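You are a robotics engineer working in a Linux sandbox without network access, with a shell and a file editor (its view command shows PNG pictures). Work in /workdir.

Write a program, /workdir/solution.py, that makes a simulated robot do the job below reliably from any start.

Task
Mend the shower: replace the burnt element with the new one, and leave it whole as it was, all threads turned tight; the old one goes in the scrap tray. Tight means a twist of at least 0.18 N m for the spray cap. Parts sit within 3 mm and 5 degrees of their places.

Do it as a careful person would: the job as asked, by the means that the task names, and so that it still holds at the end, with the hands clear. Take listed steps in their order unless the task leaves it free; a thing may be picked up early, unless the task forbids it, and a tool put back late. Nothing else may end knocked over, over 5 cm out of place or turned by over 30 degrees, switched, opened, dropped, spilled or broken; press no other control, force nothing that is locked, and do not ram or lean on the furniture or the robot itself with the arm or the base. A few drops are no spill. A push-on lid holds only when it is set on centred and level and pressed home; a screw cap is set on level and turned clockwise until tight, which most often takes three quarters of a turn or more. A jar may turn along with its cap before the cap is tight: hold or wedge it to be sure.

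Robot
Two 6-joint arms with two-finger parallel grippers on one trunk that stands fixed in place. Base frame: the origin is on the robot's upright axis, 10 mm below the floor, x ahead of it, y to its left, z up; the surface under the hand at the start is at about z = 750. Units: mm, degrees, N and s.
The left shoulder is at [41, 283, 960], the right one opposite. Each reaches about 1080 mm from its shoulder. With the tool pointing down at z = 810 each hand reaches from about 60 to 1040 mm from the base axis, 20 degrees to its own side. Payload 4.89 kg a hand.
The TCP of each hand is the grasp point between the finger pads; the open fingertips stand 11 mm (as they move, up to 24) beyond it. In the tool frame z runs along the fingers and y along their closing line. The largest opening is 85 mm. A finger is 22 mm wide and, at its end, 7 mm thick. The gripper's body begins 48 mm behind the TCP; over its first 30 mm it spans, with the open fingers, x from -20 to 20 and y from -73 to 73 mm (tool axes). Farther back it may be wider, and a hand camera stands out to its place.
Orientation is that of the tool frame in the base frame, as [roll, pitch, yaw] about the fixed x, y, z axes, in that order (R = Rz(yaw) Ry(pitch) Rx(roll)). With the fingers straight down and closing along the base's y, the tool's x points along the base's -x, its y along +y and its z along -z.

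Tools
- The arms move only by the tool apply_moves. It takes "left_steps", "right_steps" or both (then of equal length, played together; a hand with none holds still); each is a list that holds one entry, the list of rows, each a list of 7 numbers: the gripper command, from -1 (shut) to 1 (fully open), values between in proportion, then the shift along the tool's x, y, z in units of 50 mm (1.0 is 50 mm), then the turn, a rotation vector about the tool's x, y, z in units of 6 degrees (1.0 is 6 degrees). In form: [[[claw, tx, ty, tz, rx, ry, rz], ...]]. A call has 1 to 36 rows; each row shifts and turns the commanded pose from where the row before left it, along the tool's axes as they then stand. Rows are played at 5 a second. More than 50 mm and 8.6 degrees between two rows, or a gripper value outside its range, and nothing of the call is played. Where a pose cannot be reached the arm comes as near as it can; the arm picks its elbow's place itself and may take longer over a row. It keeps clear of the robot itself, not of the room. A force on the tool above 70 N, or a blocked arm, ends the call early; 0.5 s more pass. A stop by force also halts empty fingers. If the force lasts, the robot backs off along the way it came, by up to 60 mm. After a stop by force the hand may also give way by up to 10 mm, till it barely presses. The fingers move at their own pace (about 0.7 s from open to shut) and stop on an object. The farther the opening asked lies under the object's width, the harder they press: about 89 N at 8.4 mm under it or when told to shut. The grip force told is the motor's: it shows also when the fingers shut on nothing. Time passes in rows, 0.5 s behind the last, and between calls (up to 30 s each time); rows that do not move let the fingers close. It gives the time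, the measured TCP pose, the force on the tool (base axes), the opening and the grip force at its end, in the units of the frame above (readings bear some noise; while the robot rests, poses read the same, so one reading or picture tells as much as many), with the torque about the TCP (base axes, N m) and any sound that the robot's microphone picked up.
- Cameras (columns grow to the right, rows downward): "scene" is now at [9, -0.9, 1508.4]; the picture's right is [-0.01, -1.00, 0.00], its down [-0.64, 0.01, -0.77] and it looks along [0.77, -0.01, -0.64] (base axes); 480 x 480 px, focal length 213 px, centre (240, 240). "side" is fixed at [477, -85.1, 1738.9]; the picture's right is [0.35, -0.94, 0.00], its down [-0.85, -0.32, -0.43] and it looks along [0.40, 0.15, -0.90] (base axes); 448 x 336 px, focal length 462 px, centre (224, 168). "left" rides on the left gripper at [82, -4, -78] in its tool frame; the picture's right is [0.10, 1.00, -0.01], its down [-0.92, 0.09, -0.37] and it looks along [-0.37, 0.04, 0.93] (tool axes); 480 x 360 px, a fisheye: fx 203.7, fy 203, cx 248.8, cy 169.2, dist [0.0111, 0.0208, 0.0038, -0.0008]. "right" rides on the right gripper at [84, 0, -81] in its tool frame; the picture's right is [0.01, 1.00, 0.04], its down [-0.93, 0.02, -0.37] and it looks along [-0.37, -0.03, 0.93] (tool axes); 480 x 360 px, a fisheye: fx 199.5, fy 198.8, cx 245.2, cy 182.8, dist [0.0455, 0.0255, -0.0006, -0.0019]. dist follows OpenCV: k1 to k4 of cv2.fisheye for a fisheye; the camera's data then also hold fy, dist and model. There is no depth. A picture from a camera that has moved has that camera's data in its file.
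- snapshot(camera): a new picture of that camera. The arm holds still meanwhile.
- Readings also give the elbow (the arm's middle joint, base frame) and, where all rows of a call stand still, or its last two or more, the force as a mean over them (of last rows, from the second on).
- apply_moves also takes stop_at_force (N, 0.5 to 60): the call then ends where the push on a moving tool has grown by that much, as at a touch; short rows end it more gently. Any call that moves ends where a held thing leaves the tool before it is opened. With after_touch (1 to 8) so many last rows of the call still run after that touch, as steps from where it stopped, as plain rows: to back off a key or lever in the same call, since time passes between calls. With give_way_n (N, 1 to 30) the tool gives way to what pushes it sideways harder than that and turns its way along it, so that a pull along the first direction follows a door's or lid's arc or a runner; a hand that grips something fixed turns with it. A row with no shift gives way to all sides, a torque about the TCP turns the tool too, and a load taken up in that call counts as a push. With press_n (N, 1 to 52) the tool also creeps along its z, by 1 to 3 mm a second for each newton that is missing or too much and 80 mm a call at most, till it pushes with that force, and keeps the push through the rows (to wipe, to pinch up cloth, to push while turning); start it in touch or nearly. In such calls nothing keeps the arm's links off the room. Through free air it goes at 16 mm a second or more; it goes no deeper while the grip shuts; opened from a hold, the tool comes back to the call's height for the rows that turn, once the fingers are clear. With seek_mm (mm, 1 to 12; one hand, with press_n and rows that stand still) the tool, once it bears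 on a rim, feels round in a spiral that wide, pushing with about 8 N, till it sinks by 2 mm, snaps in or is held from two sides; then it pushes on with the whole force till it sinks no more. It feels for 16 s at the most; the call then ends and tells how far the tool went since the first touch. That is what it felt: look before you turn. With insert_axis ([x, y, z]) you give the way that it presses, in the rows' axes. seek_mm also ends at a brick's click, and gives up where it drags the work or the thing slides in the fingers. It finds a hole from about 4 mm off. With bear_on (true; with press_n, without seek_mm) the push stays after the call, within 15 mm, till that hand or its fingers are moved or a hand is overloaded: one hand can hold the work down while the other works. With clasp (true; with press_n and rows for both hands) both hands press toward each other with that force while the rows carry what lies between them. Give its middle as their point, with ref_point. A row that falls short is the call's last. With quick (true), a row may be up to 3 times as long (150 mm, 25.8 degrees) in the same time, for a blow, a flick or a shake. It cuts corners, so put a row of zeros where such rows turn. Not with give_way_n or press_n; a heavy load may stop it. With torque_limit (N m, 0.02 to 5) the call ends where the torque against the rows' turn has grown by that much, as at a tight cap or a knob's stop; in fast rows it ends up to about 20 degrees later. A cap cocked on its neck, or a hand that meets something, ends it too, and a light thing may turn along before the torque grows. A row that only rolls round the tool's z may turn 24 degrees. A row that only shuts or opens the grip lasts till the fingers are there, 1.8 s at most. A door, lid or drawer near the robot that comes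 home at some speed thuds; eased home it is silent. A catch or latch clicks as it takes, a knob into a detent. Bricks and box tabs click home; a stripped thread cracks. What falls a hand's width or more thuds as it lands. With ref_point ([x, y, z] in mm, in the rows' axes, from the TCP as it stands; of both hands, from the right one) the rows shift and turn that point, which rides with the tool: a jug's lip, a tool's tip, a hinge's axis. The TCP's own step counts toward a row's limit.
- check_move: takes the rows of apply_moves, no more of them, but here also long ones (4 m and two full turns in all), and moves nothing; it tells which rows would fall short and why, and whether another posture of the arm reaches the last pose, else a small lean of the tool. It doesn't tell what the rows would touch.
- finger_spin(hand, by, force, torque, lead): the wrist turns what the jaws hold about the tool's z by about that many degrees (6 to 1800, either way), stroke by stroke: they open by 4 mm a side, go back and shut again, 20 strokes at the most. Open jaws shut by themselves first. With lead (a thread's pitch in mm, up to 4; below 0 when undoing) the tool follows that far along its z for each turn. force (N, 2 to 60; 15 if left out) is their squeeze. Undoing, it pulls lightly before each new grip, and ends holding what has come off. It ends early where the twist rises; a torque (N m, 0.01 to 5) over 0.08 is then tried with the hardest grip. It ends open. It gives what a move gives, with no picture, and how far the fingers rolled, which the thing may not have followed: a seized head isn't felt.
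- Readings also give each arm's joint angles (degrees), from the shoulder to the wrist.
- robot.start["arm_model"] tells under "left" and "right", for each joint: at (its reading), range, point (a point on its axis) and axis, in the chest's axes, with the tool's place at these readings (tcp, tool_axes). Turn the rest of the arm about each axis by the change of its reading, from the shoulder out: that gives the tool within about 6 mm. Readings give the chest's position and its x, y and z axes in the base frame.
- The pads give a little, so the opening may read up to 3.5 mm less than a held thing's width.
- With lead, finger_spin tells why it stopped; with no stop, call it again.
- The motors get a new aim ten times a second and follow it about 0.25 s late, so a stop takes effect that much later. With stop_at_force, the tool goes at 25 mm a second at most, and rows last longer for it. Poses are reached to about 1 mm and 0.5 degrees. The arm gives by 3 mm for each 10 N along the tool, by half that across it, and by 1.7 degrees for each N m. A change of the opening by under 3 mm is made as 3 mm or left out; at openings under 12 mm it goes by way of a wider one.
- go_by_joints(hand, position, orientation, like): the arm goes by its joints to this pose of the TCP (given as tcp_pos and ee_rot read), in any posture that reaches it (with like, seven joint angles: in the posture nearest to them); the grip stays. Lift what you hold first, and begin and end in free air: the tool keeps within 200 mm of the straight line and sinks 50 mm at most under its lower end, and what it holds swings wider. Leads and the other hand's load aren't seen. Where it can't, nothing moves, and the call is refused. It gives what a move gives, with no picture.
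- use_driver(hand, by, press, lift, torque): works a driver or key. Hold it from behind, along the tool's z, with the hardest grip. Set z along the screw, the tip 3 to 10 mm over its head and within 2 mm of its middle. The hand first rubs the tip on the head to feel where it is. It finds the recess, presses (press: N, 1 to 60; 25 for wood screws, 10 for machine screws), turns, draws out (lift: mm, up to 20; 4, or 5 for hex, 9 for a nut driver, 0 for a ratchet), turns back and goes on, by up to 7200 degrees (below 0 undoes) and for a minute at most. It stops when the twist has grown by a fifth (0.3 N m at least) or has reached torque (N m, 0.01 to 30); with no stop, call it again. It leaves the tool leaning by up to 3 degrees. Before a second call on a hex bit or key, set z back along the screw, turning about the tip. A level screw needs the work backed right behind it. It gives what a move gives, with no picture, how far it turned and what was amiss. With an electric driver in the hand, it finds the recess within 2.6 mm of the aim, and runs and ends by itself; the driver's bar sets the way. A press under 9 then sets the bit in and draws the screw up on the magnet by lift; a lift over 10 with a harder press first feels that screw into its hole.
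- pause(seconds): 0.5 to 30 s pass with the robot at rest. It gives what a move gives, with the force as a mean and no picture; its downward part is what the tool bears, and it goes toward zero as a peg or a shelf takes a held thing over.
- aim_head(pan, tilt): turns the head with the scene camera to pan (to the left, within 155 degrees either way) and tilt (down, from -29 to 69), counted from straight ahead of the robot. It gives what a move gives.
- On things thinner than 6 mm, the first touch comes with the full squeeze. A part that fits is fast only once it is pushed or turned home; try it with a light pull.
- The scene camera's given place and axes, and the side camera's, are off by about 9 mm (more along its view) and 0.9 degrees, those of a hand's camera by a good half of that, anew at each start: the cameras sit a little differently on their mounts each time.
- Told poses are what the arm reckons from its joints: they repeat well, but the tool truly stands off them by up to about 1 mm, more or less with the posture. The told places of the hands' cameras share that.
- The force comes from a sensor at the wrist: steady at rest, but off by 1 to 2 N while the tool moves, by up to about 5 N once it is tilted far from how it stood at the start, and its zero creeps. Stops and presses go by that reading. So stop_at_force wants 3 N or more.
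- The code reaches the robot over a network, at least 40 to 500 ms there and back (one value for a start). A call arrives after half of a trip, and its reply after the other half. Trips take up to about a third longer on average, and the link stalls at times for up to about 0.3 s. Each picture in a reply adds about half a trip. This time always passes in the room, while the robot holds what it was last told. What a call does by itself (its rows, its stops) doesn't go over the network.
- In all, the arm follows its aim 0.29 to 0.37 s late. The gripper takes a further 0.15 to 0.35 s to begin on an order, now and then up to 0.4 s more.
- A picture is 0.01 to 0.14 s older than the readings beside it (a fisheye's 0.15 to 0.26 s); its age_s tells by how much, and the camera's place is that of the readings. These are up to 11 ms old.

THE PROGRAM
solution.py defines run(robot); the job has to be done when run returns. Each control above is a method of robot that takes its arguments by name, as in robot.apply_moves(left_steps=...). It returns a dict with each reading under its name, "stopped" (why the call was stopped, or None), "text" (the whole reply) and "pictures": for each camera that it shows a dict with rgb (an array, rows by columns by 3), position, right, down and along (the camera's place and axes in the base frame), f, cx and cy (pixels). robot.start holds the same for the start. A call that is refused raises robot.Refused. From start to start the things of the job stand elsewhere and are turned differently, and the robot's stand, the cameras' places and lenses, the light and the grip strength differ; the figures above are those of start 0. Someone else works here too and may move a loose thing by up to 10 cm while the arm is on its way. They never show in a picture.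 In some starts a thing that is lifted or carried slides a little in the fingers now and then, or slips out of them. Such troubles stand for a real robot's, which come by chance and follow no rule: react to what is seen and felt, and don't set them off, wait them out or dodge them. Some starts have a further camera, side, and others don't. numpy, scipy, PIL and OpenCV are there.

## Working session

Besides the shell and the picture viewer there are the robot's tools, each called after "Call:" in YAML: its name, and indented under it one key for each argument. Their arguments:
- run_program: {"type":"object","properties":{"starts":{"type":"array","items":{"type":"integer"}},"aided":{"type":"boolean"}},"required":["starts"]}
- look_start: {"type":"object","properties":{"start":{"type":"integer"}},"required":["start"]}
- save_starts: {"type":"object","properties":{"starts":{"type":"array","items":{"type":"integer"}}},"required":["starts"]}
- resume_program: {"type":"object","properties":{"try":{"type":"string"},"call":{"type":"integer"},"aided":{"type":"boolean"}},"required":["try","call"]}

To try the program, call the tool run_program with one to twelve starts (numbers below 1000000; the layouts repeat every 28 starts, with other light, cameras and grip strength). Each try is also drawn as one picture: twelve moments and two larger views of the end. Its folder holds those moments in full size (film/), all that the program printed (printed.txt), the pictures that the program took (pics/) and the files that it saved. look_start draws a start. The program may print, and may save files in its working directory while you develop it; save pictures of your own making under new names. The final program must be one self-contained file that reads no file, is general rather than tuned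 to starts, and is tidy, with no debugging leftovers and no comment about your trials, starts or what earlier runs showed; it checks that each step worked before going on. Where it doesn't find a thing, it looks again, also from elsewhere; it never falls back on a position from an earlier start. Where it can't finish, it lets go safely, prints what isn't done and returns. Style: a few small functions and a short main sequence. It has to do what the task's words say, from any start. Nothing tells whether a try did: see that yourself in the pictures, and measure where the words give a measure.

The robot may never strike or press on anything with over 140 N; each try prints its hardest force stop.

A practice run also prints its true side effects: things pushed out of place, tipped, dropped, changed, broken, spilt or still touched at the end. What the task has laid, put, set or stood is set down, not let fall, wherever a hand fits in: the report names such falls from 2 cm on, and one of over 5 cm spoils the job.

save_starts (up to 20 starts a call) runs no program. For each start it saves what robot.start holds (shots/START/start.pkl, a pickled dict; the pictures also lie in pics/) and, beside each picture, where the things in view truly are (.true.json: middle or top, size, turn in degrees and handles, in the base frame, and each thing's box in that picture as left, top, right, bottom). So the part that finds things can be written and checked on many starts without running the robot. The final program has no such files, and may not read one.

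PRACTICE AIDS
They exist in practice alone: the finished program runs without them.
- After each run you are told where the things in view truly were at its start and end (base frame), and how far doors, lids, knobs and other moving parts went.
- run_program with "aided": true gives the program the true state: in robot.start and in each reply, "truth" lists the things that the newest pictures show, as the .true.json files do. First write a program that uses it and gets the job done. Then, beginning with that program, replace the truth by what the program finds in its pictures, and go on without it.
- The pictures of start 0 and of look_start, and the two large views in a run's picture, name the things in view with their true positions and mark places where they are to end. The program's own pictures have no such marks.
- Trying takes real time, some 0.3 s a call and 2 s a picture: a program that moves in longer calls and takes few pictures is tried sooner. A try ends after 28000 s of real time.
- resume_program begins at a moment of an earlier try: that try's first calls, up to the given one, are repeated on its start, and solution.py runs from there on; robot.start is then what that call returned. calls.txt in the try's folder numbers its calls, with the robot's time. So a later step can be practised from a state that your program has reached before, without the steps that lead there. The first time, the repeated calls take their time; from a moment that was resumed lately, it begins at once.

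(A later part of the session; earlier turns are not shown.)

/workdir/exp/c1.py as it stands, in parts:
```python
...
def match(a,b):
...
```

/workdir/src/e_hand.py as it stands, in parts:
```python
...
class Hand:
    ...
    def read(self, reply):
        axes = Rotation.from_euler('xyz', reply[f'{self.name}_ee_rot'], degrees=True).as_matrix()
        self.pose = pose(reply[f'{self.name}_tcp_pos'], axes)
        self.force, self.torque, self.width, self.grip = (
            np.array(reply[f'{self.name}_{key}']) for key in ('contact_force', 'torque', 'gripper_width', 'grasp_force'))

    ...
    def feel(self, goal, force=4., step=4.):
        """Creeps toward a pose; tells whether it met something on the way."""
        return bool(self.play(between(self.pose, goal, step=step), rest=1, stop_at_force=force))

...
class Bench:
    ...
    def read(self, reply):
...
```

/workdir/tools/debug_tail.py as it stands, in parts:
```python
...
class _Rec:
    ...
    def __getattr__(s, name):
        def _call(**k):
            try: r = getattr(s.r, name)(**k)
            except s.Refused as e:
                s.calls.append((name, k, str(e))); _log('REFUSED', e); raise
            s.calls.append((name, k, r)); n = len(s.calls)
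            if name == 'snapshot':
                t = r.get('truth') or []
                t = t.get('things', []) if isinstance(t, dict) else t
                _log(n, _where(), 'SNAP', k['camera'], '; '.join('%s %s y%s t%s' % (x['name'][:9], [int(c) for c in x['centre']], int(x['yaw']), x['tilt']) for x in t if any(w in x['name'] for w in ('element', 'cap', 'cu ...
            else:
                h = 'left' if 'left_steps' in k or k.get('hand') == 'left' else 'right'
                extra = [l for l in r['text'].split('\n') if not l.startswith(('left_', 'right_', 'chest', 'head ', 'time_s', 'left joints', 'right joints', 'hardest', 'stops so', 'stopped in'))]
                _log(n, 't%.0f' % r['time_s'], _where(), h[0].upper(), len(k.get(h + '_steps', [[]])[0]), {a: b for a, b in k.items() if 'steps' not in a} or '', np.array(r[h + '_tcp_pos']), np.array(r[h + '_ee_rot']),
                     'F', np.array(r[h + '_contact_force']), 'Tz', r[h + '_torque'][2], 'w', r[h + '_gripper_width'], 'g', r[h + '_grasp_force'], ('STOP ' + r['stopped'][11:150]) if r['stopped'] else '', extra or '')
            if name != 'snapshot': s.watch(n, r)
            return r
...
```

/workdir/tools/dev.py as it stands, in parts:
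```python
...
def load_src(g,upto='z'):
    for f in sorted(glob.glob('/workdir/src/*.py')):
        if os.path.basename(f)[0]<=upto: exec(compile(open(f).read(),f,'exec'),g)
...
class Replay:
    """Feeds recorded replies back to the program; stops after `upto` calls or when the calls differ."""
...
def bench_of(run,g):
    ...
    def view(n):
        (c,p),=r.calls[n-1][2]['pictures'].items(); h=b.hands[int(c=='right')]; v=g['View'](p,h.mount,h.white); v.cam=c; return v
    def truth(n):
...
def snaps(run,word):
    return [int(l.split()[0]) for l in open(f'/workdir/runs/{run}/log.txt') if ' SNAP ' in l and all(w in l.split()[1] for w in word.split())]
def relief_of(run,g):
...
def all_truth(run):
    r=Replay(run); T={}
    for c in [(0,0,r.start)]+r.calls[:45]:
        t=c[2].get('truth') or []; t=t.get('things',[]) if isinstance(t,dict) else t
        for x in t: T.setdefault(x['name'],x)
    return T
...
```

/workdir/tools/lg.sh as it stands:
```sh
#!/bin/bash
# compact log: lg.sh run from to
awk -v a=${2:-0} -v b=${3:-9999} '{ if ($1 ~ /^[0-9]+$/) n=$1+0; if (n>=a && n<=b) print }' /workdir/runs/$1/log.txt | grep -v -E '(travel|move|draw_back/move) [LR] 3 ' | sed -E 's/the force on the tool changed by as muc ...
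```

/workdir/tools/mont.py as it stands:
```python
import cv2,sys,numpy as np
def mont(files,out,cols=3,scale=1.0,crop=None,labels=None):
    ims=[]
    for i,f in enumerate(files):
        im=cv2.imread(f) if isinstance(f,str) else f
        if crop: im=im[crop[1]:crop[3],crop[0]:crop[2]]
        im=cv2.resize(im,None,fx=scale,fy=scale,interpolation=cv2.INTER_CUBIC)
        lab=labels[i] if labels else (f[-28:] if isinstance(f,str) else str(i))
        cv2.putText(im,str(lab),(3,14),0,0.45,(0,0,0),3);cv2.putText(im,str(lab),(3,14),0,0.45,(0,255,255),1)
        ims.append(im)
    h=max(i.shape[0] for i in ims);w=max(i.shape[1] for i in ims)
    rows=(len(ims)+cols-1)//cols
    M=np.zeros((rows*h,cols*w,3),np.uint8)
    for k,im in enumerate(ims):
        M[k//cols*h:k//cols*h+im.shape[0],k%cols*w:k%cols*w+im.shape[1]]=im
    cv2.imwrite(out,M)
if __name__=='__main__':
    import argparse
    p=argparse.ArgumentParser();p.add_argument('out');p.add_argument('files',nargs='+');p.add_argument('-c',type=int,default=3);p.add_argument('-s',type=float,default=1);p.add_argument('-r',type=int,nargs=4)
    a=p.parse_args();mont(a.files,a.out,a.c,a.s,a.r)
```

```bash
cd /workdir && grep -h 'out of reach' runs/02[0-3]*/log.txt | sed -E 's/^[0-9]+ t[0-9]+ ([^ ]+) .*can: row [0-9]+ \(row [0-9]+: ([^;]*);.*/\1 :: \2/' | sort | uniq -c | sort -rn | head -30; grep -h 'out of reach' runs/023_start4[39]/log.txt | cut -c1-400; tools/lg.sh 023_start55 68 100 150 | grep -v '^ >'
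```

```text
     50 survey_table/survey/move :: joint 3 at its end (1 is at the shoulder)
     21 scrap_burnt/set_down/lower/feel :: the arm would meet the other arm
     21 scrap_burnt/set_down/bring/travel :: the arm would meet the other arm
      2 fit_element/let_go/draw_back/move :: joint 3 at its end (1 is at the shoulder)
      2 fit_element/bring/travel :: joint 3 at its end (1 is at the shoulder)
8 t12 survey_table/survey/move L 3  [ 808.   150.4 1099.3] [-179.8   -7.9 -179.9] F [-0.6 -0.4 -0.1] Tz -0.01 w 85.2 g 0.0  ['left hand out of reach, approached as far as the arm can: row 1 (row 1: joint 3 at its end (1 is at the shoulder); short by 4.0 mm and 1.0 degrees)']
8 t12 survey_table/survey/move L 3  [ 808.8  151.1 1098.7] [ 180.    -7.8 -179.8] F [ 0.2 -0.1  0.3] Tz 0.01 w 85.1 g 0.1  ['left hand out of reach, approached as far as the arm can: row 1 (row 1: joint 3 at its end (1 is at the shoulder); short by 4.0 mm and 1.0 degrees)']
68 t196 remove_cap/put_aside/park/set_down/bring/travel R 29 [601. -109.4 817.1] [179.7 0. -179.8] F [0.3 0.7 0.9] Tz 0.02 w 51.1 g 32.9 
70 t201 remove_cap/put_aside/park/set_down/lower/feel R 11 {'saf': 4.0} [599.6 -110.4 778.6] [179.8 0. -179.8] F [0.5 0.6 0.8] Tz 0.03 w 51.1 g 32.9 
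71 t203 remove_cap/put_aside/park/set_down/lower/feel R 22 {'saf': 4.0} [599.5 -110.3 773.5] [179.8 -0.1 -179.8] F [0.1 1. 0.9] Tz 0.02 w 51.1 g 33.1 
72 t205 remove_cap/put_aside/park/set_down/let_go/release/jaws R 3 [599.7 -110.3 773.5] [179.8 -0.6 -179.8] F [0.2 0.6 0.3] Tz 0.01 w 67.2 g 0.0 
73 t207 remove_cap/put_aside/park/set_down/let_go/draw_back/move R 4 [599.6 -110.4 823.4] [179.8 -0.6 -179.8] F [0.1 0.3 -0.2] Tz 0.01 w 67.2 g 0.0 
75 t211 remove_cap/put_aside/locate/look_for/look_at/travel R 7 [669. -110.6 876.2] [-179.8 0. 179.7] F [-0.4 0.8 -0.4] Tz -0.01 w 67.2 g 0.0 
77 remove_cap/put_aside/locate/look_for/look_at SNAP right heating c [827, -102, 824] y-95 t0; new eleme [816, -355, 742] y102 t92; spray cap [600, -1
78 t218 remove_cup/put_aside/take_out/reach_in/travel R 10 [826.9 -102.7 889.5] [-179.8 0.2 -179.8] F [-0.6 0.1 -0.1] Tz -0.01 w 64.0 g 0.1 
80 t223 remove_cup/put_aside/take_out/reach_in/take/feel R 14 {'saf': 5} [825.6 -102.6 837.5] [179.7 -0.3 179.7] F [0.3 0.5 0.6] Tz 0.02 w 64.0 g 0.1 
83 t229 remove_cup/put_aside/take_out/reach_in/take/grasp/jaws R 3 [826.7 -102.6 838.8] [179.9 -0.2 -179.8] F [0.5 0.2 0.4] Tz 0.02 w 35.3 g 32.8 
84 t234 remove_cup/put_aside/take_out/lift_out/lift_out/feel R 19 {'saf': 20} [826.7 -102.9 888.6] [179.9 -0.2 -179.8] F [0.8 0.4 -0.1] Tz 0.0 w 35.3 
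85 t239 remove_cup/put_aside/park/set_down/bring/travel R 19 [630.3 40.1 812.6] [179.9 -0.2 -179.8] F [0.2 0.6 0.6] Tz 0.02 w 35.3 g 32.2 
87 t244 remove_cup/put_aside/park/set_down/lower/feel R 11 {'saf': 4.0} [630.3 39.9 774.4] [-179.7 -0.2 -179.9] F [0.9 0.5 0.4] Tz 0.03 w 35.3 g 33.3 
88 t246 remove_cup/put_aside/park/set_down/lower/feel R 21 {'saf': 4.0} [630.5 39.9 771.6] [-179.8 -0.2 -179.9] F [0.2 0.7 1.1] Tz 0.01 w 35.3 g 33.0 
89 t248 remove_cup/put_aside/park/set_down/let_go/release/jaws R 3 [630.4 39.9 771.6] [-179.8 -0.2 -179.9] F [0.3 0.7 0.5] Tz 0.02 w 51.1 g 0.1 
90 t250 remove_cup/put_aside/park/set_down/let_go/draw_back/move R 4 [630.4 40.1 821.9] [-179.8 -0.2 -179.9] F [0.6 0.3 -0.1] Tz 0.01 w 51.1 g 0.1 
91 t256 remove_cup/put_aside/locate/look_for/rest/travel R 24 [478.3 -400.9 1123.5] [179.9 0. -179.9] F [0.4 0.8 -0.6] Tz -0.01 w 51.1 g 0.0 
93 t263 remove_cup/put_aside/locate/look_for/look_at/travel L 21 [701. 39.8 868. ] [180. -0.1 -179.9] F [-0.2 -0.1 0.6] Tz 0.01 w 85.0 g 0.1 
95 remove_cup/put_aside/locate/look_for/look_at SNAP left heating c [630, 40, 757] y-95 t0; new eleme [816, -355, 742] y102 t92; spray cap [600, -110,
96 t271 scrap_burnt/take_up/take_out/reach_in/travel R 22 [826.3 -103.1 882.1] [-179.9 0.2 180. ] F [0.4 0.7 0.7] Tz 0.03 w 51.1 g 0.1 
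98 t275 scrap_burnt/take_up/take_out/reach_in/take/feel R 8 {'saf': 5} [826.4 -102. 854.8] [-179.9 -0.3 -180. ] F [-0.4 0.4 1.1] Tz 0.02 w 51.1 g 0.1 
```

```bash
cd /workdir && grep 'out of reach' runs/02[0-3]*/log.txt | grep fit_element | sed -E 's/ +/ /g' | cut -c1-330; tools/lg.sh 023_start54 | grep -n -E 'set_in|measure_element |fit_socket|inspect' | head -24 | cut -c1-200
```

```text
runs/020_start14/log.txt:214 t571 fit_element/bring/travel L 28 [907.1 126.7 900.8] [177.3 -1.8 169.3] F [ 0.2 -0.1 1.3] Tz 0.0 w 21.7 g 46.1 ['left hand out of reach, approached as far as the arm can: row 26 (row 26: joint 3 at its end (1 is at the shoulder); short by 9.0 mm and 1.0 degrees)']
runs/020_start14/log.txt:215 t572 fit_element/bring/travel L 3 [907.4 127.6 897.4] [177.3 -2. 169.3] F [ 0.1 -0.1 1.6] Tz 0.02 w 21.7 g 45.9 ['left hand out of reach, approached as far as the arm can: row 1 (row 1: joint 3 at its end (1 is at the shoulder); short by 4.0 mm and 1.0 degrees)']
runs/020_start14/log.txt:234 t612 fit_element/let_go/draw_back/move L 3 [907.8 127.5 904. ] [178.7 -1.7 171.3] F [0.3 0.3 0.7] Tz 0.01 w 37.6 g 0.2 ['left hand out of reach, approached as far as the arm can: row 1 (row 1: joint 3 at its end (1 is at the shoulder); short by 4.0 mm and 1.0 degrees)']
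runs/020_start3/log.txt:239 t512 fit_element/let_go/draw_back/move L 4 [853.1 10. 916.1] [180. -2.1 165.9] F [ 0.3 -0.3 -0.1] Tz -0.02 w 39.2 g 0.1 ['left hand out of reach, approached as far as the arm can: row 2 (row 2: joint 3 at its end (1 is at the shoulder); short by 9.0 mm and 0.0 degrees)']
110: > fit_socket 0.966 [838.8 151.3 812.9] ax[0. 0. -90.] hd 103 guess [838.8 151.4 813. ] ax[-0. -0. -90.]
128:150 fit_element/fetch/hand_over/bring/inspect SNAP right new eleme [590, 2, 836] y-97 t47; spray cap [570, 280, 774] y-107 t0; burnt ele [767, 395, 760] y-168 t92
130: > inspect [-25.9 1.6 29.1] ax[70.4 0. -19.6]
140:167 fit_element/measure_element/inspect SNAP left new eleme [590, 34, 860] y179 t55; spray cap [570, 280, 774] y-107 t0
145: > inspect [-0.4 -0.2 6.9] ax[-0.2 0.9 89.1]
152:178 fit_element/measure_element/inspect SNAP left heating c [540, 429, 770] y-75 t0; new eleme [589, 18, 844] y-4 t55; spray cap [570, 280, 774] y-107 t0
157: > inspect [-1.8 0.5 10.1] ax[-1.2 1.5 88.1]
164: > measure_element [-1.8 0.5 10.1] ax[-1.2 1.5 88.1] roll 92.82495472539952
165:188 t449 fit_element/set_in/bring/travel L 21 [837.1 149.4 907.2] [-178.4 -1. -164.1] F [0.4 -0.4 0.2] Tz 0.0 w 22.1 g 17.3 
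166:190 fit_element/set_in/bring/inspect SNAP left new eleme [839, 150, 870] y-79 t1; spray cap [570, 280, 774] y-107 t0; burnt ele [767, 395, 760] y-168 t92
171: > inspect [-1.8 1.3 12. ] ax[-1.2 0.2 88.8]
172:193 t456 fit_element/set_in/lower/feel L 7 {'saf': 4.0} [837.2 150. 886.7] [-179.9 -1.4 -163.6] F [0.7 -0.5 -0.3] Tz 0.02 w 22.1 g 17.0 
173:194 t459 fit_element/set_in/lower/feel L 26 {'saf': 4.0} [837.1 149.4 877.2] [-179.9 -1.4 -163.6] F [0.3 -0.2 0.9] Tz 0.0 w 22.1 g 17.9 STOP row 12 force 
174:195 t477 fit_element/set_in L 10 {'press_n': 8, 'seek_mm': 4} [838.9 154.3 875. ] [180. -1.3 -164. ] F [-2.1 1.9 7.7] Tz 0.0 w 21.6 g 18.0 ['the left tool went since the first touch: [1.9, 4.6, -2
175:196 t479 fit_element/set_in/let_go/release/jaws L 3 [838.8 154.3 875. ] [179.9 -1.3 -164.1] F [0.2 -0.3 0.1] Tz 0.0 w 37.5 g 0.0 
176:197 t481 fit_element/set_in/let_go/draw_back/move L 4 [840.9 154.7 920.2] [-179.6 -1.3 -163.6] F [0.1 -0.3 -0.1] Tz -0.01 w 37.5 g 0.0 
177: !! MOVED new element base [891. 356. 756.] 92 -> [866. 555. 756.] 92 at 197 fit_element/set_in/let_go/draw_back/move
178: !! MOVED new element base [866. 555. 756.] 92 -> [874. 588. 756.] 92 at 198 fit_element/set_in/let_go/draw_back/move
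179:199 t487 fit_element/set_in/check_seated/height_in_shower/look_around/travel L 14 [838.6 151.4 904.1] [179.7 0. -90.1] F [0.3 0. 0.2] Tz 0.01 w 85.1 g 0.0 
180:201 fit_element/set_in/check_seated/height_in_shower/look_around SNAP left new eleme [874, 588, 756] y-26 t92; spray cap [570, 280, 774] y-107 t0; burnt ele [767, 395, 760] y-168 t92
181:202 t496 fit_element/set_in/check_seated/height_in_shower/look_around/travel L 27 [838.9 151.4 904.5] [-179.8 0.3 90.1] F [0.5 -0.1 -0.1] Tz 0.01 w 85.1 g 0.0 
182:204 fit_element/set_in/check_seated/height_in_shower/look_around SNAP left new eleme [874, 588, 756] y-26 t92; spray cap [570, 280, 774] y-107 t0; burnt ele [767, 395, 760] y-168 t92
186:TROUBLE fit_element/set_in/check_seated the new element is not in its seat
346:308 fit_element/fetch/pass_over_table/set_down/bring/inspect SNAP left new eleme [631, 40, 802] y-25 t92; spray cap [570, 280, 774] y-107 t0; burnt ele [767, 395, 760] y-168 t92
```

```bash
cd /workdir && grep -E '^195 ' runs/023_start54/log.txt | cut -c150-700; cat > /tmp/a.py <<'E'
import sys,glob,re; sys.path.insert(0,'tools')
from dev import *
g={}; load_src(g)
for run in sorted(glob.glob('runs/02[1-3]_*')):
    run=run[5:]; L=open(f'runs/{run}/log.txt').read().split('\n')
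    r=Replay(run)
    def truth(n):
        t=r.calls[n-1][2].get('truth') or []; t=t.get('things',[]) if isinstance(t,dict) else t
        return {x['name']:x for x in t}
    ns=snaps(run,'fit_element bring/inspect'); ns=[n for n in ns if not any(l.startswith(f'{n} ') and 'fetch' in l for l in L)]
    sock=[l for l in L if '> fit_socket' in l]
    if not sock: continue
    sk=np.array(re.findall(r'[-\d.]+',sock[-1].split('[')[1].split(']')[0]),float)
    T=all_truth(run); cap=np.array(T['spray cap']['centre'])
    for n in ns:
        nxt=[l for l in L if re.match(r'\d+ t',l) and n<int(l.split()[0])<=n+6 and ('lower' in l or 'seek' in l)]
        seek=[l for l in nxt if 'seek' in l]
        hold=[l for l in L[[i for i,l in enumerate(L) if l.startswith(f'{n} ')][0]:] if '> inspect' in l][0]
        print(run[1:3],run[9:],'sock-cap',(sk-cap)[:2],hold[13:].replace('  ',' '),'g',r.calls[n-2][2][list(r.calls[n-1][2]['pictures'])[0]+'_grasp_force'], 'SEEK '+re.search(r'touch: (\[[^]]*\])',seek[0]).group(1) if seek else '')
E
python3 /tmp/a.py
```

```text
he left tool went since the first touch: [1.9, 4.6, -2.2]']
21 29 sock-cap [-0.2  0. ] [ 1.7 0.6 10.8] ax[ 0.8 -1.7 88.1] g 18.0 
21 30 sock-cap [-0.1 -1.1] [-0.5 0.2 9.3] ax[-0.1 -0.5 89.5] g 24.7 
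21 32 sock-cap [ 0.2 -0.8] [-1.6 0.2 8.8] ax[-0.6 0.8 89. ] g 26.5 
21 33 sock-cap [ 0.5 -0.4] [ 1.1 1. 10.7] ax[-2.8 -2.9 85.9] g 29.4 SEEK [-1.1, 0.6, -8.8]
21 35 sock-cap [0.  0.2] [ 2.5 0.1 11.1] ax[-3.1 -2.1 86.2] g 30.1 
21 39 sock-cap [-0.4 -0.2] [ 3.2 0.6 10.7] ax[-3.3 -1.9 86.2] g 22.9 SEEK [-2.9, -1.6, 0.0]
21 40 sock-cap [ 0.  -0.7] [-0.4 -0.7 6.8] ax[-0.5 2.8 87.2] g 27.9 SEEK [-1.8, -1.0, -0.3]
21 45 sock-cap [ 0.7 -0.2] [ 0.6 0.5 11.4] ax[ 0.4 -1.1 88.8] g 18.7 SEEK [0.2, 0.9, -9.6]
21 48 sock-cap [ 0.9 -0.3] [-0.8 -0.8 14. ] ax[ 0.9 1.6 88.2] g 23.1 
22 28 sock-cap [-0.3 -1.1] [-0.7 0.9 8.2] ax[-0.2 -1.7 88.3] g 19.0 SEEK [-1.0, -0.1, -7.9]
22 30 sock-cap [ 0.3 -1. ] [ 0.1 -0.4 12.5] ax[-0.1 -1.5 88.5] g 24.4 
22 31 sock-cap [-1.   1.2] [-0.6 -0.4 11.8] ax[-0.1 1.9 88.1] g 37.5 SEEK [0.0, -0.6, -1.1]
22 32 sock-cap [ 0.3 -0.6] [-1.  0.8 13.3] ax[-1.6 -1.6 87.8] g 26.1 
22 34 sock-cap [0.5 0.4] [-0.3 -0.4 10. ] ax[-2.6 1.7 86.9] g 24.0 
22 34 sock-cap [0.5 0.4] [-1.2 -1.6 -7. ] ax[-10.8 10.2 75.1] g 19.2 
22 34 sock-cap [0.5 0.4] [ -2.4  0.1 -18. ] ax[ 1. -0.5 88.9] g 18.4 SEEK [-3.5, -1.7, -0.1]
22 36 sock-cap [0.  0.2] [-0.  0.4 8.2] ax[ 0.2 -0.9 89. ] g 20.3 SEEK [-2.5, 0.0, 0.2]
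22 37 sock-cap [ 0.7 -0.8] [ 0.6 -0.1 12.2] ax[-0.7 0.3 89.2] g 18.9 
22 38 sock-cap [0.1 1.2] [ 1.3 0.2 10.9] ax[-0.3 -0.8 89.1] g 18.3 
22 41 sock-cap [ 0.1 -1. ] [-0.3 0.4 10.5] ax[-0.5 -0.2 89.4] g 54.2 
22 42 sock-cap [-0.3  0. ] [-1.5 0.7 9.9] ax[ 0. 1. 89.] g 43.7 
22 46 sock-cap [-0.4  0.5] [-0.8 -0.6 11.5] ax[ 0.7 1.4 88.4] g 39.6 
22 52 sock-cap [-0.4  0.3] [3.3 0.4 9.2] ax[-2.1 -1.7 87.3] g 32.5 
23 34 sock-cap [0.5 0.2] [-0.4 -1.  9.8] ax[-0.9 2.5 87.4] g 24.1 
23 43 sock-cap [ 0.4 -0.2] [ 1.4 -0.2 12.5] ax[ 0.1 -0.6 89.4] g 31.0 
23 44 sock-cap [ 0.1 -0.9] [-2.4 0.3 11.9] ax[ 2.6 0.3 87.4] g 18.1 
23 47 sock-cap [0.1 0. ] [ 2.6 0.2 11.7] ax[-2.2 -1.3 87.4] g 29.6 
23 49 sock-cap [0.  0.1] [ 2.8 0.7 13.5] ax[-0.9 -2.2 87.6] g 30.7 
23 50 sock-cap [ 0.  -0.4] [-0.9 -0.4 13.5] ax[ 2.5 0.9 87.3] g 34.9 
23 51 sock-cap [-0.6 -0.1] [3. 0.1 8.8] ax[-1.9 -1.3 87.7] g 18.7 
23 53 sock-cap [-0.4  0. ] [ 3.1 -0.3 9.2] ax[-2.9 -0.9 87. ] g 32.1 
23 54 sock-cap [-0.2  0.3] [-1.8 1.3 12. ] ax[-1.2 0.2 88.8] g 18.0 SEEK [1.9, 4.6, -2.2]
23 54 sock-cap [-0.2  0.3] [-2.3 1. 18.8] ax[-0.3 -3.3 86.7] g 17.9 
```

```bash
cd /workdir && for r in 021_start33 021_start39 021_start40 021_start45 022_start28 022_start31 022_start36; do echo == $r $(grep '> fit_socket' runs/$r/log.txt | cut -c16-50); n=$(grep -E 'fit_element.*seek' runs/$r/log.txt | head -1 | cut -d' ' -f1); tools/lg.sh $r $((n-2)) $((n+2)) 170 | grep -v SNAP | sed -E 's/fit_element.?//; s/\] \[[^]]*\] F/] F/; s/ t[0-9]+//'; done
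```

```text
== 021_start33 0.936 [816.5 51.6 797. ] ax[ 0.
211 lower/feel L 7 {'saf': 4.0} [818.5 50.3 866.2] F [-0.1 0.4 -0.9] Tz 0.01 w 20.9 g 60.9 
212 lower/feel L 15 {'saf': 4.0} [818.4 50. 860.1] F [-0.5 1.4 1.3] Tz 0.03 w 20.9 g 60.7 STOP row 8 force 
213 L 10 {'press_n': 10, 'seek_mm': 4} [817.2 50.7 851.4] F [-2.3 1.4 0.7] Tz 0.02 w 21.1 g 60.5 STOP row 10 it sank and bears again,
214 L 5 {'press_n': 1} [817.1 50.7 851.4] F [-2. 1.1 0.3] Tz -0.02 w 21.1 g 60.7 
215 holds_fast/feel L 9 {'saf': 5} [817.1 50.7 851.4] F [-2.5 1.3 -1. ] Tz 0.02 w 21.1 g 60.7 STOP row 5 force 
== 021_start39 0.934 [849.6 70.8 798.5] ax[ 0.
205 lower/feel L 7 {'saf': 4.0} [852.9 71.2 868.1] F [-0.3 0.1 -0.1] Tz -0.01 w 21.3 g 52.2 
206 lower/feel L 16 {'saf': 4.0} [853. 70.9 861.1] F [-0.2 0.3 -0.3] Tz 0.0 w 21.3 g 52.0 STOP row 9 force 
207 L 10 {'press_n': 10, 'seek_mm': 4} [850.5 69.3 855.2] F [-4.2 1.6 8.5] Tz 0.03 w 21.3 g 51.5 ['the left tool went since the first
208 L 7 {'press_n': 25} [851.9 69.5 854.5] F [-2.3 1.6 24.3] Tz -0.01 w 21.3 g 51.7 
209 L 7 {'press_n': 34} [851.9 69.4 854.3] F [-4. 2. 32.9] Tz -0.02 w 21.3 g 51.6 
== 021_start40 0.969 [848. 20.3 814.5] ax[ 0.
219 lower/feel L 7 {'saf': 4.0} [848.2 20. 884.5] F [0.1 -0.6 0.6] Tz 0.01 w 23.6 g 43.3 
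220 lower/feel L 16 {'saf': 4.0} [848.4 19.3 877.9] F [-0.5 0.2 0.7] Tz 0.0 w 23.6 g 42.5 STOP row 8 force 
221 L 10 {'press_n': 10, 'seek_mm': 4} [846.7 18.1 869.9] F [8.7 2.1 7.5] Tz -0.01 w 23.2 g 42.1 ['the left tool went since the first t
222 L 7 {'press_n': 25} [846.5 18.3 868.9] F [4.9 1.9 26.1] Tz -0.02 w 23.2 g 42.0 
223 L 7 {'press_n': 34} [848. 19.5 868.2] F [9.3 4.5 33.2] Tz -0.05 w 23.6 g 42.9 ['heard: snap']
== 021_start45 0.919 [ 824.7 -268.2 818.4] ax[
244 lower/feel R 8 {'saf': 4.0} [824.6 -268.4 896.4] F [0.1 0.2 0. ] Tz 0.0 w 24.4 g 37.5 
245 lower/feel R 16 {'saf': 4.0} [824.4 -269.4 890.1] F [0.4 -0.6 0.8] Tz 0.02 w 24.4 g 37.1 STOP row 9 force 
246 R 10 {'press_n': 10, 'seek_mm': 4} [824.7 -268.4 880.6] F [1.9 -1.7 1.8] Tz -0.01 w 24.4 g 37.2 STOP row 10 it sank and bears again,
247 R 5 {'press_n': 1} [824.6 -268.4 880.5] F [3. -1.5 0.5] Tz 0.0 w 24.4 g 37.3 
248 holds_fast/feel R 9 {'saf': 5} [824.3 -268.3 881.8] F [0.2 -0.5 0.1] Tz 0.0 w 24.4 g 38.3 STOP row 5 force ['heard: pop']
== 022_start28 0.969 [855.7 70.9 825. ] ax[ 0.
206 lower/feel L 7 {'saf': 4.0} [855.1 70.2 896.9] F [0. -0.6 0.3] Tz 0.02 w 23.7 g 47.2 
207 lower/feel L 16 {'saf': 4.0} [855. 70.1 890.9] F [-0.4 0.2 0.5] Tz -0.01 w 23.7 g 46.5 STOP row 9 force 
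208 L 10 {'press_n': 10, 'seek_mm': 4} [854. 70.6 882.9] F [0.3 -0.2 1.9] Tz 0.01 w 23.7 g 46.9 STOP row 10 it sank and bears again, 
209 L 7 {'press_n': 25} [854.2 70.4 882.6] F [-2.9 0.8 23.7] Tz 0.03 w 23.7 g 46.6 
210 L 7 {'press_n': 34} [854.1 70.2 882.4] F [-4.7 1.6 34. ] Tz 0.05 w 23.7 g 46.4 
== 022_start31 0.934 [851. 11.2 816.6] ax[ 0.
208 lower/feel L 8 {'saf': 4.0} [850.3 12.1 890.9] F [0.3 0. 0. ] Tz 0.01 w 23.2 g 63.8 
209 lower/feel L 15 {'saf': 4.0} [850.2 12.4 885.2] F [1. -0.2 -0.2] Tz -0.03 w 23.2 g 63.9 STOP row 8 force 
210 L 10 {'press_n': 10, 'seek_mm': 4} [850.6 11.7 876.6] F [0.3 -0.1 1.1] Tz 0.01 w 23.2 g 63.6 STOP row 10 it sank and bears again,
211 L 5 {'press_n': 1} [850.6 11.7 876.6] F [-0.2 -0.7 2.8] Tz 0.01 w 23.2 g 63.9 
212 holds_fast/feel L 9 {'saf': 5} [850.6 11.7 876.6] F [-0.4 -0.6 -0.4] Tz 0.01 w 23.2 g 64.2 STOP row 6 force 
== 022_start36 0.968 [871. 206.2 810.6] ax[ 0.
217 lower/feel L 8 {'saf': 4.0} [870.8 206. 879.1] F [-0.1 0.6 -0.1] Tz 0.05 w 22.0 g 33.9 
218 lower/feel L 15 {'saf': 4.0} [871.5 206.2 873.1] F [-0.1 0.3 0.3] Tz 0.05 w 22.0 g 34.2 STOP row 9 force 
219 L 10 {'press_n': 10, 'seek_mm': 4} [868.9 205.5 866.2] F [1. -0.4 0.3] Tz 0.03 w 22.0 g 33.8 STOP row 10 it sank and bears again, o
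220 L 7 {'press_n': 25} [869.3 205.3 865.7] F [-3.5 1.2 25.3] Tz 0.07 w 22.0 g 33.7 
221 L 7 {'press_n': 34} [869.5 205.2 865.5] F [-5.1 1.2 34. ] Tz 0.09 w 22.0 g 34.1 
```

```bash
cd /workdir && for s in 34 43 44 47 49 50 51 53 54; do echo == $s; grep -E 'press_home/feel|heard.*(snap|pop)' runs/023_start$s/log.txt | sed -E 's/ +/ /g; s/\[ /[/g; s/ t[0-9]+ fit_element.//; s/\] \[[^]]*\] F/] F/; s/STOP.*asked[^[]*/stop /; s/stop_at_force//; s/Tz.* g [0-9.]+//' | cut -c1-150; done; python3 - <<'E'
import glob,re
for f in sorted(glob.glob('/workdir/runs/023*/log.txt')):
    L=[l for l in open(f) if re.match(r'\d+ t',l)]; o=[]
    z=lambda l: float(re.search(r'\[([^]]*)\]',l).group(1).split()[2])
    for i,l in enumerate(L):
        if 'set_in/let_go/release' in l:
            j=i-1
            while 'set_in/bring' not in L[j-1]: j-=1
            o.append((l.split()[2][4:7],round(z(l)-z(L[j])+16,1),'seek' if 'seek' in L[i-1] else ''))
    print(f[-10:-8],o)
E
```

```text
== 34
109 t277 scrap_burnt/take_up/take_out/lift_out R 2 [848.8 -147.1 866.5] F [1.1 -0.4 0.7]  ['heard: pop']
208press_home/feel R 35 {'': 30} [849.9 -147.4 874.5] F [0.8 0.3 4.1]  stop 
209press_home/feel R 26 {'': 45} [850.9 -147.3 873.4] F [0.3 -0.2 4. ]  stop ['heard: snap']
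== 43
111 t287 scrap_burnt/take_up/take_out/lift_out R 2 [829.9 -20.7 869.7] F [0.4 -0.2 0.2]  ['heard: pop']
238press_home/feel R 35 {'': 30} [830.7 -20.6 881.6] F [-0.9 0.2 3.6]  stop ['heard: snap']
247holds_fast/feel R 9 {'': 5} [830.4 -19.7 869.3] F [-1. -1.4 2.8]  stop ['heard: pop']
== 44
116 t264 scrap_burnt/take_up/take_out/lift_out L 2 [855.7 223.8 891.6] F [-0.6 -0.3 0.6]  ['heard: pop']
216press_home/feel L 35 {'': 30} [856. 222.7 895.6] F [-1.7 0.1 4.5]  stop ['heard: snap']
== 47
100 t255 scrap_burnt/take_up/take_out/reach_in/take/grasp/jaws R 3 [841.7 -122.2 859.1] F [-0.3 -0.2 0.2]  ['heard: pop']
102 t258 scrap_burnt/take_up/take_out/lift_out R 2 [841.7 -122.2 859.4] F [-0.6 0. 0.3]  ['heard: snap']
103 t261 scrap_burnt/take_up/take_out/lift_out R 2 [841.3 -122. 862.2] F [0.2 -0.4 -0.5]  ['heard: pop']
192set_in/lower/feel R 27 {'': 4.0} [841.1 -125. 857.5] F [0.9 -0.2 -1.9]  stop ['heard: snap']
205press_home/feel R 36 {'': 30} [841.3 -122.2 870.8] F [-1.1 -0.4 2.8]  stop 
206press_home/feel R 25 {'': 45} [841.4 -122.1 870.6] F [-7.1 -3. 44.4]  
207press_home/feel R 25 {'': 58} [841.9 -121.9 870.7] F [-3.3 -0.8 5.6]  STOP row 17 (right hand): the force on the tool passed its limit at 72 N (the
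== 49
112 t262 scrap_burnt/take_up/take_out/lift_out R 2 [885.1 -190.2 863.3] F [0.4 -0.7 0.3]  ['heard: pop']
260press_home/feel R 35 {'': 30} [885.8 -190. 871.2] F [0.4 -0.4 3.3]  stop ['heard: snap']
== 50
115 t278 scrap_burnt/take_up/take_out/lift_out R 2 [831.4 -25.9 887.3] F [1. 0. 0.6]  ['heard: pop']
212press_home/feel R 35 {'': 30} [832. -25.1 896. ] F [-1.1 -0.2 3.7]  stop 
213press_home/feel R 26 {'': 45} [832.3 -24.6 895.5] F [-5.7 -0.2 45.3]  
214press_home/feel R 26 {'': 58} [832.1 -25. 895.1] F [-5.2 -1.9 7.1]  STOP row 17 (right hand): the force on the tool passed its limit at 71 N (the r
== 51
104 t267 scrap_burnt/take_up/take_out/lift_out R 2 [844.2 -54.5 894.9] F [0.4 0. 0.4]  ['heard: pop']
231press_home/feel R 36 {'': 30} [844.1 -54.9 901.5] F [-1. -0.4 2.2]  stop 
232press_home/feel R 25 {'': 45} [844.2 -54.6 901.1] F [-5.5 -0.5 42.7]  
233press_home/feel R 24 {'': 58} [845.2 -54.5 900.6] F [-3.6 -0.3 5.4]  STOP row 19 (right hand): the force on the tool passed its limit at 72 N (the 
== 53
117 t284 scrap_burnt/take_up/take_out/lift_out R 2 [837.7 -165.9 876.2] F [-0.2 0.5 0.3]  ['heard: pop']
227press_home/feel R 35 {'': 30} [838.1 -165.8 881.5] F [-0.9 0.1 3.1]  stop 
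228press_home/feel R 26 {'': 45} [838.6 -166. 880.1] F [-2.5 -0.1 3.8]  stop ['heard: snap']
== 54
100 t259 scrap_burnt/take_up/take_out/reach_in/take/grasp/jaws L 3 [837.8 151.7 869.5] F [0.3 -0.1 0.5]  ['heard: pop']
102 t263 scrap_burnt/take_up/take_out/lift_out L 2 [838. 151.2 869.7] F [0.9 -1.9 0.2]  ['heard: snap']
104 t266 scrap_burnt/take_up/take_out/lift_out L 2 [838.2 151.7 871. ] F [0.3 -0.5 0.1]  ['heard: pop']
395press_home/feel L 36 {'': 30} [839.2 150.8 882.4] F [0.4 0.2 2.1]  stop ['heard: snap']
34 [('ele', 1.0, ''), ('cup', -0.5, '')]
43 [('ele', -0.7, ''), ('cup', 0.1, '')]
44 [('ele', -1.4, ''), ('cup', -0.2, '')]
47 [('ele', -0.3, ''), ('cup', 0.2, '')]
49 [('ele', -0.4, ''), ('cup', -0.7, '')]
50 [('ele', 0.1, ''), ('cup', 0.4, '')]
51 [('ele', 0.5, ''), ('cup', 0.2, '')]
53 [('ele', 1.4, ''), ('cup', -1.0, '')]
54 [('ele', 4.3, 'seek'), ('ele', 1.9, ''), ('cup', 0.0, '')]
55 []
```

```bash
cd /workdir && python3 - <<'E'
import pickle
for s in (43,47,50,51,54):
    st,c=pickle.load(open(f'runs/023_start{s}/calls.pkl','rb'))
    print(s,[(n+1,x[0][:4],[l for l in x[2]['text'].splitlines() if 'heard' in l]) for n,x in enumerate(c) if not isinstance(x[2],str) and 'heard' in x[2]['text']])
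print(c[-1][2].keys())
E
ls runs/023_start50; tools/lg.sh 023_start50 196 226 190 | grep -v -E '^ >|SNAP' | sed -E 's/fit_element.//; s/\] \[[^]]*\] F/] F/; s/ t[0-9]+//'
```

```text
43 [(111, 'appl', ['heard: pop']), (238, 'appl', ['heard: snap']), (247, 'appl', ['heard: pop'])]
47 [(100, 'appl', ['heard: pop']), (102, 'appl', ['heard: snap']), (103, 'appl', ['heard: pop']), (192, 'appl', ['heard: snap'])]
50 [(115, 'appl', ['heard: pop']), (214, 'appl', ['heard: snap'])]
51 [(104, 'appl', ['heard: pop']), (233, 'appl', ['heard: snap'])]
54 [(100, 'appl', ['heard: pop']), (102, 'appl', ['heard: snap']), (104, 'appl', ['heard: pop']), (395, 'appl', ['heard: snap'])]
dict_keys(['stopped', 'text', 'time_s', 'left_tcp_pos', 'left_ee_rot', 'left_contact_force', 'left_mean force', 'left_torque', 'left_gripper_width', 'left_grasp_force', 'left_joint angles', 'left_elbow', 'right_tcp_pos', 'right_ee_rot', 'right_contact_force', 'right_mean force', 'right_torque', 'right_gripper_width', 'right_grasp_force', 'right_joint angles', 'right_elbow', "left joints allow a turn about the tool's z of", 'chest position', 'chest axes', 'head pan, tilt', 'truth', 'pictures'])
calls.pkl
calls.txt
film
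film.png
log.txt
pics
printed.txt
solution.py
200 set_in/lower/feel R 7 {'saf': 4.0} [830. -24.1 899.7] F [0. 0. 0.9] Tz -0.01 w 23.9 g 34.5 
201 set_in/lower/feel R 26 {'saf': 4.0} [830.5 -24.8 883.8] F [0.5 0. 1.3] Tz -0.02 w 23.9 g 35.0 STOP row 18 force 
202 set_in/let_go/release/jaws R 3 [830.5 -24.8 883.8] F [0.2 0.2 0.5] Tz -0.04 w 40.7 g 0.1 
203 set_in/let_go/draw_back/move R 4 [828.6 -23.9 933.6] F [-0.4 0.3 -0.2] Tz -0.03 w 40.7 g 0.3 
204 set_in/check_seated/height_in_shower/look_around/travel R 17 [831.8 -24.8 915.4] F [-0.1 0.6 0.2] Tz -0.01 w 85.3 g 0.1 
207 set_in/check_seated/height_in_shower/look_around/travel R 27 [832.5 -25.4 915.7] F [-0.4 -0.3 0. ] Tz -0.03 w 85.3 g 0.0 
210 press_home/jaws R 3 [831.8 -25.4 916.8] F [-0.2 0.6 -0.6] Tz -0.04 w 0.0 g 57.3 
211 press_home/travel R 17 [831.8 -25.2 904.9] F [0.2 1. 1.3] Tz -0.01 w 0.0 g 58.1 
212 press_home/feel R 35 {'saf': 30} [832. -25.1 896. ] F [-1.1 -0.2 3.7] Tz -0.02 w 0.0 g 57.8 STOP row 28 force 
213 press_home/feel R 26 {'saf': 45} [832.3 -24.6 895.5] F [-5.7 -0.2 45.3] Tz -0.02 w 0.0 g 62.1 
214 press_home/feel R 26 {'saf': 58} [832.1 -25. 895.1] F [-5.2 -1.9 7.1] Tz -0.01 w 0.0 g 57.2 STOP row 17 the force on the tool passed its limit at 71 N
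217 reach_in/travel R 6 [831.8 -25.4 909.4] F [-0.2 0.1 0.4] Tz -0.01 w 52.4 g 0.1 
219 reach_in/take/feel R 8 {'saf': 5} [831.7 -25.4 881.1] F [0.2 0.5 0.9] Tz 0.0 w 52.4 g 0.0 
222 reach_in/take/grasp/jaws R 3 [831.6 -25.6 882.3] F [0.1 0.2 0.3] Tz -0.01 w 24.4 g 35.3 
223 holds_fast/feel R 9 {'saf': 5} [831.6 -25.6 882.3] F [-0.4 0.4 0.5] Tz 0.0 w 24.4 g 34.9 STOP row 6 force 
224 let_go/release/jaws R 3 [831.5 -25.6 882.3] F [0.7 0.6 0.6] Tz 0.0 w 40.7 g 0.0 
225 let_go/draw_back/move R 4 [831.5 -25.4 932.2] F [-0.3 0.1 0.3] Tz -0.01 w 40.7 g 0.1 
```

```bash
cd /workdir && grep -h heard runs/*/log.txt | sed -E 's/.*(heard[^]]*)\].*/\1/' | sort | uniq -c; grep 'TROUBLE.*slipped' runs/0*/log.txt | sed -E 's/runs.//; s/.log.txt:TROUBLE//; s/slipped.*//'; python3 - <<'E'
import pickle
st,c=pickle.load(open(f'runs/023_start54/calls.pkl','rb'))
x=[x for x in c if x[0]=='snapshot'][3]; print(x[2].keys()); print(x[2]['text'][:300])
E
```

```text
     71 heard: pop'
     51 heard: snap'
     12 heard: thud'
017_start8 remove_cup/park/set_down/bring/travel/read the heating cup 
017_start8 fit_element/measure_element/show_foot/move/read the new element 
020_start0 fit_cup/bring/travel/read the heating cup 
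020_start21 fit_element/bring/travel/read the new element 
021_start32 remove_cup/put_aside/park/set_down/bring/travel/read the heating cup 
021_start48 scrap_burnt/look_at_tray/look_at/travel/read the burnt element 
021_start48 fit_element/measure_element/show_foot/move/read the new element 
021_start48 fit_element/measure_element/travel/read the new element 
022_start37 scrap_burnt/pass_over_table/set_down/bring/travel/read the burnt element 
022_start38 fit_element/fetch/hand_over/bring/travel/read the new element 
022_start42 fit_element/measure_element/show_foot/move/read the new element 
022_start46 fit_element/fetch/hand_over/bring/travel/read the new element 
022_start52 fit_element/fetch/pass_over_table/set_down/bring/travel/read the new element 
022_start52 fit_element/measure_element/show_foot/move/read the new element 
023_start51 remove_cup/put_aside/park/set_down/bring/travel/read the heating cup 
dict_keys(['stopped', 'text', 'taken', 'truth', 'pictures'])
taken
```

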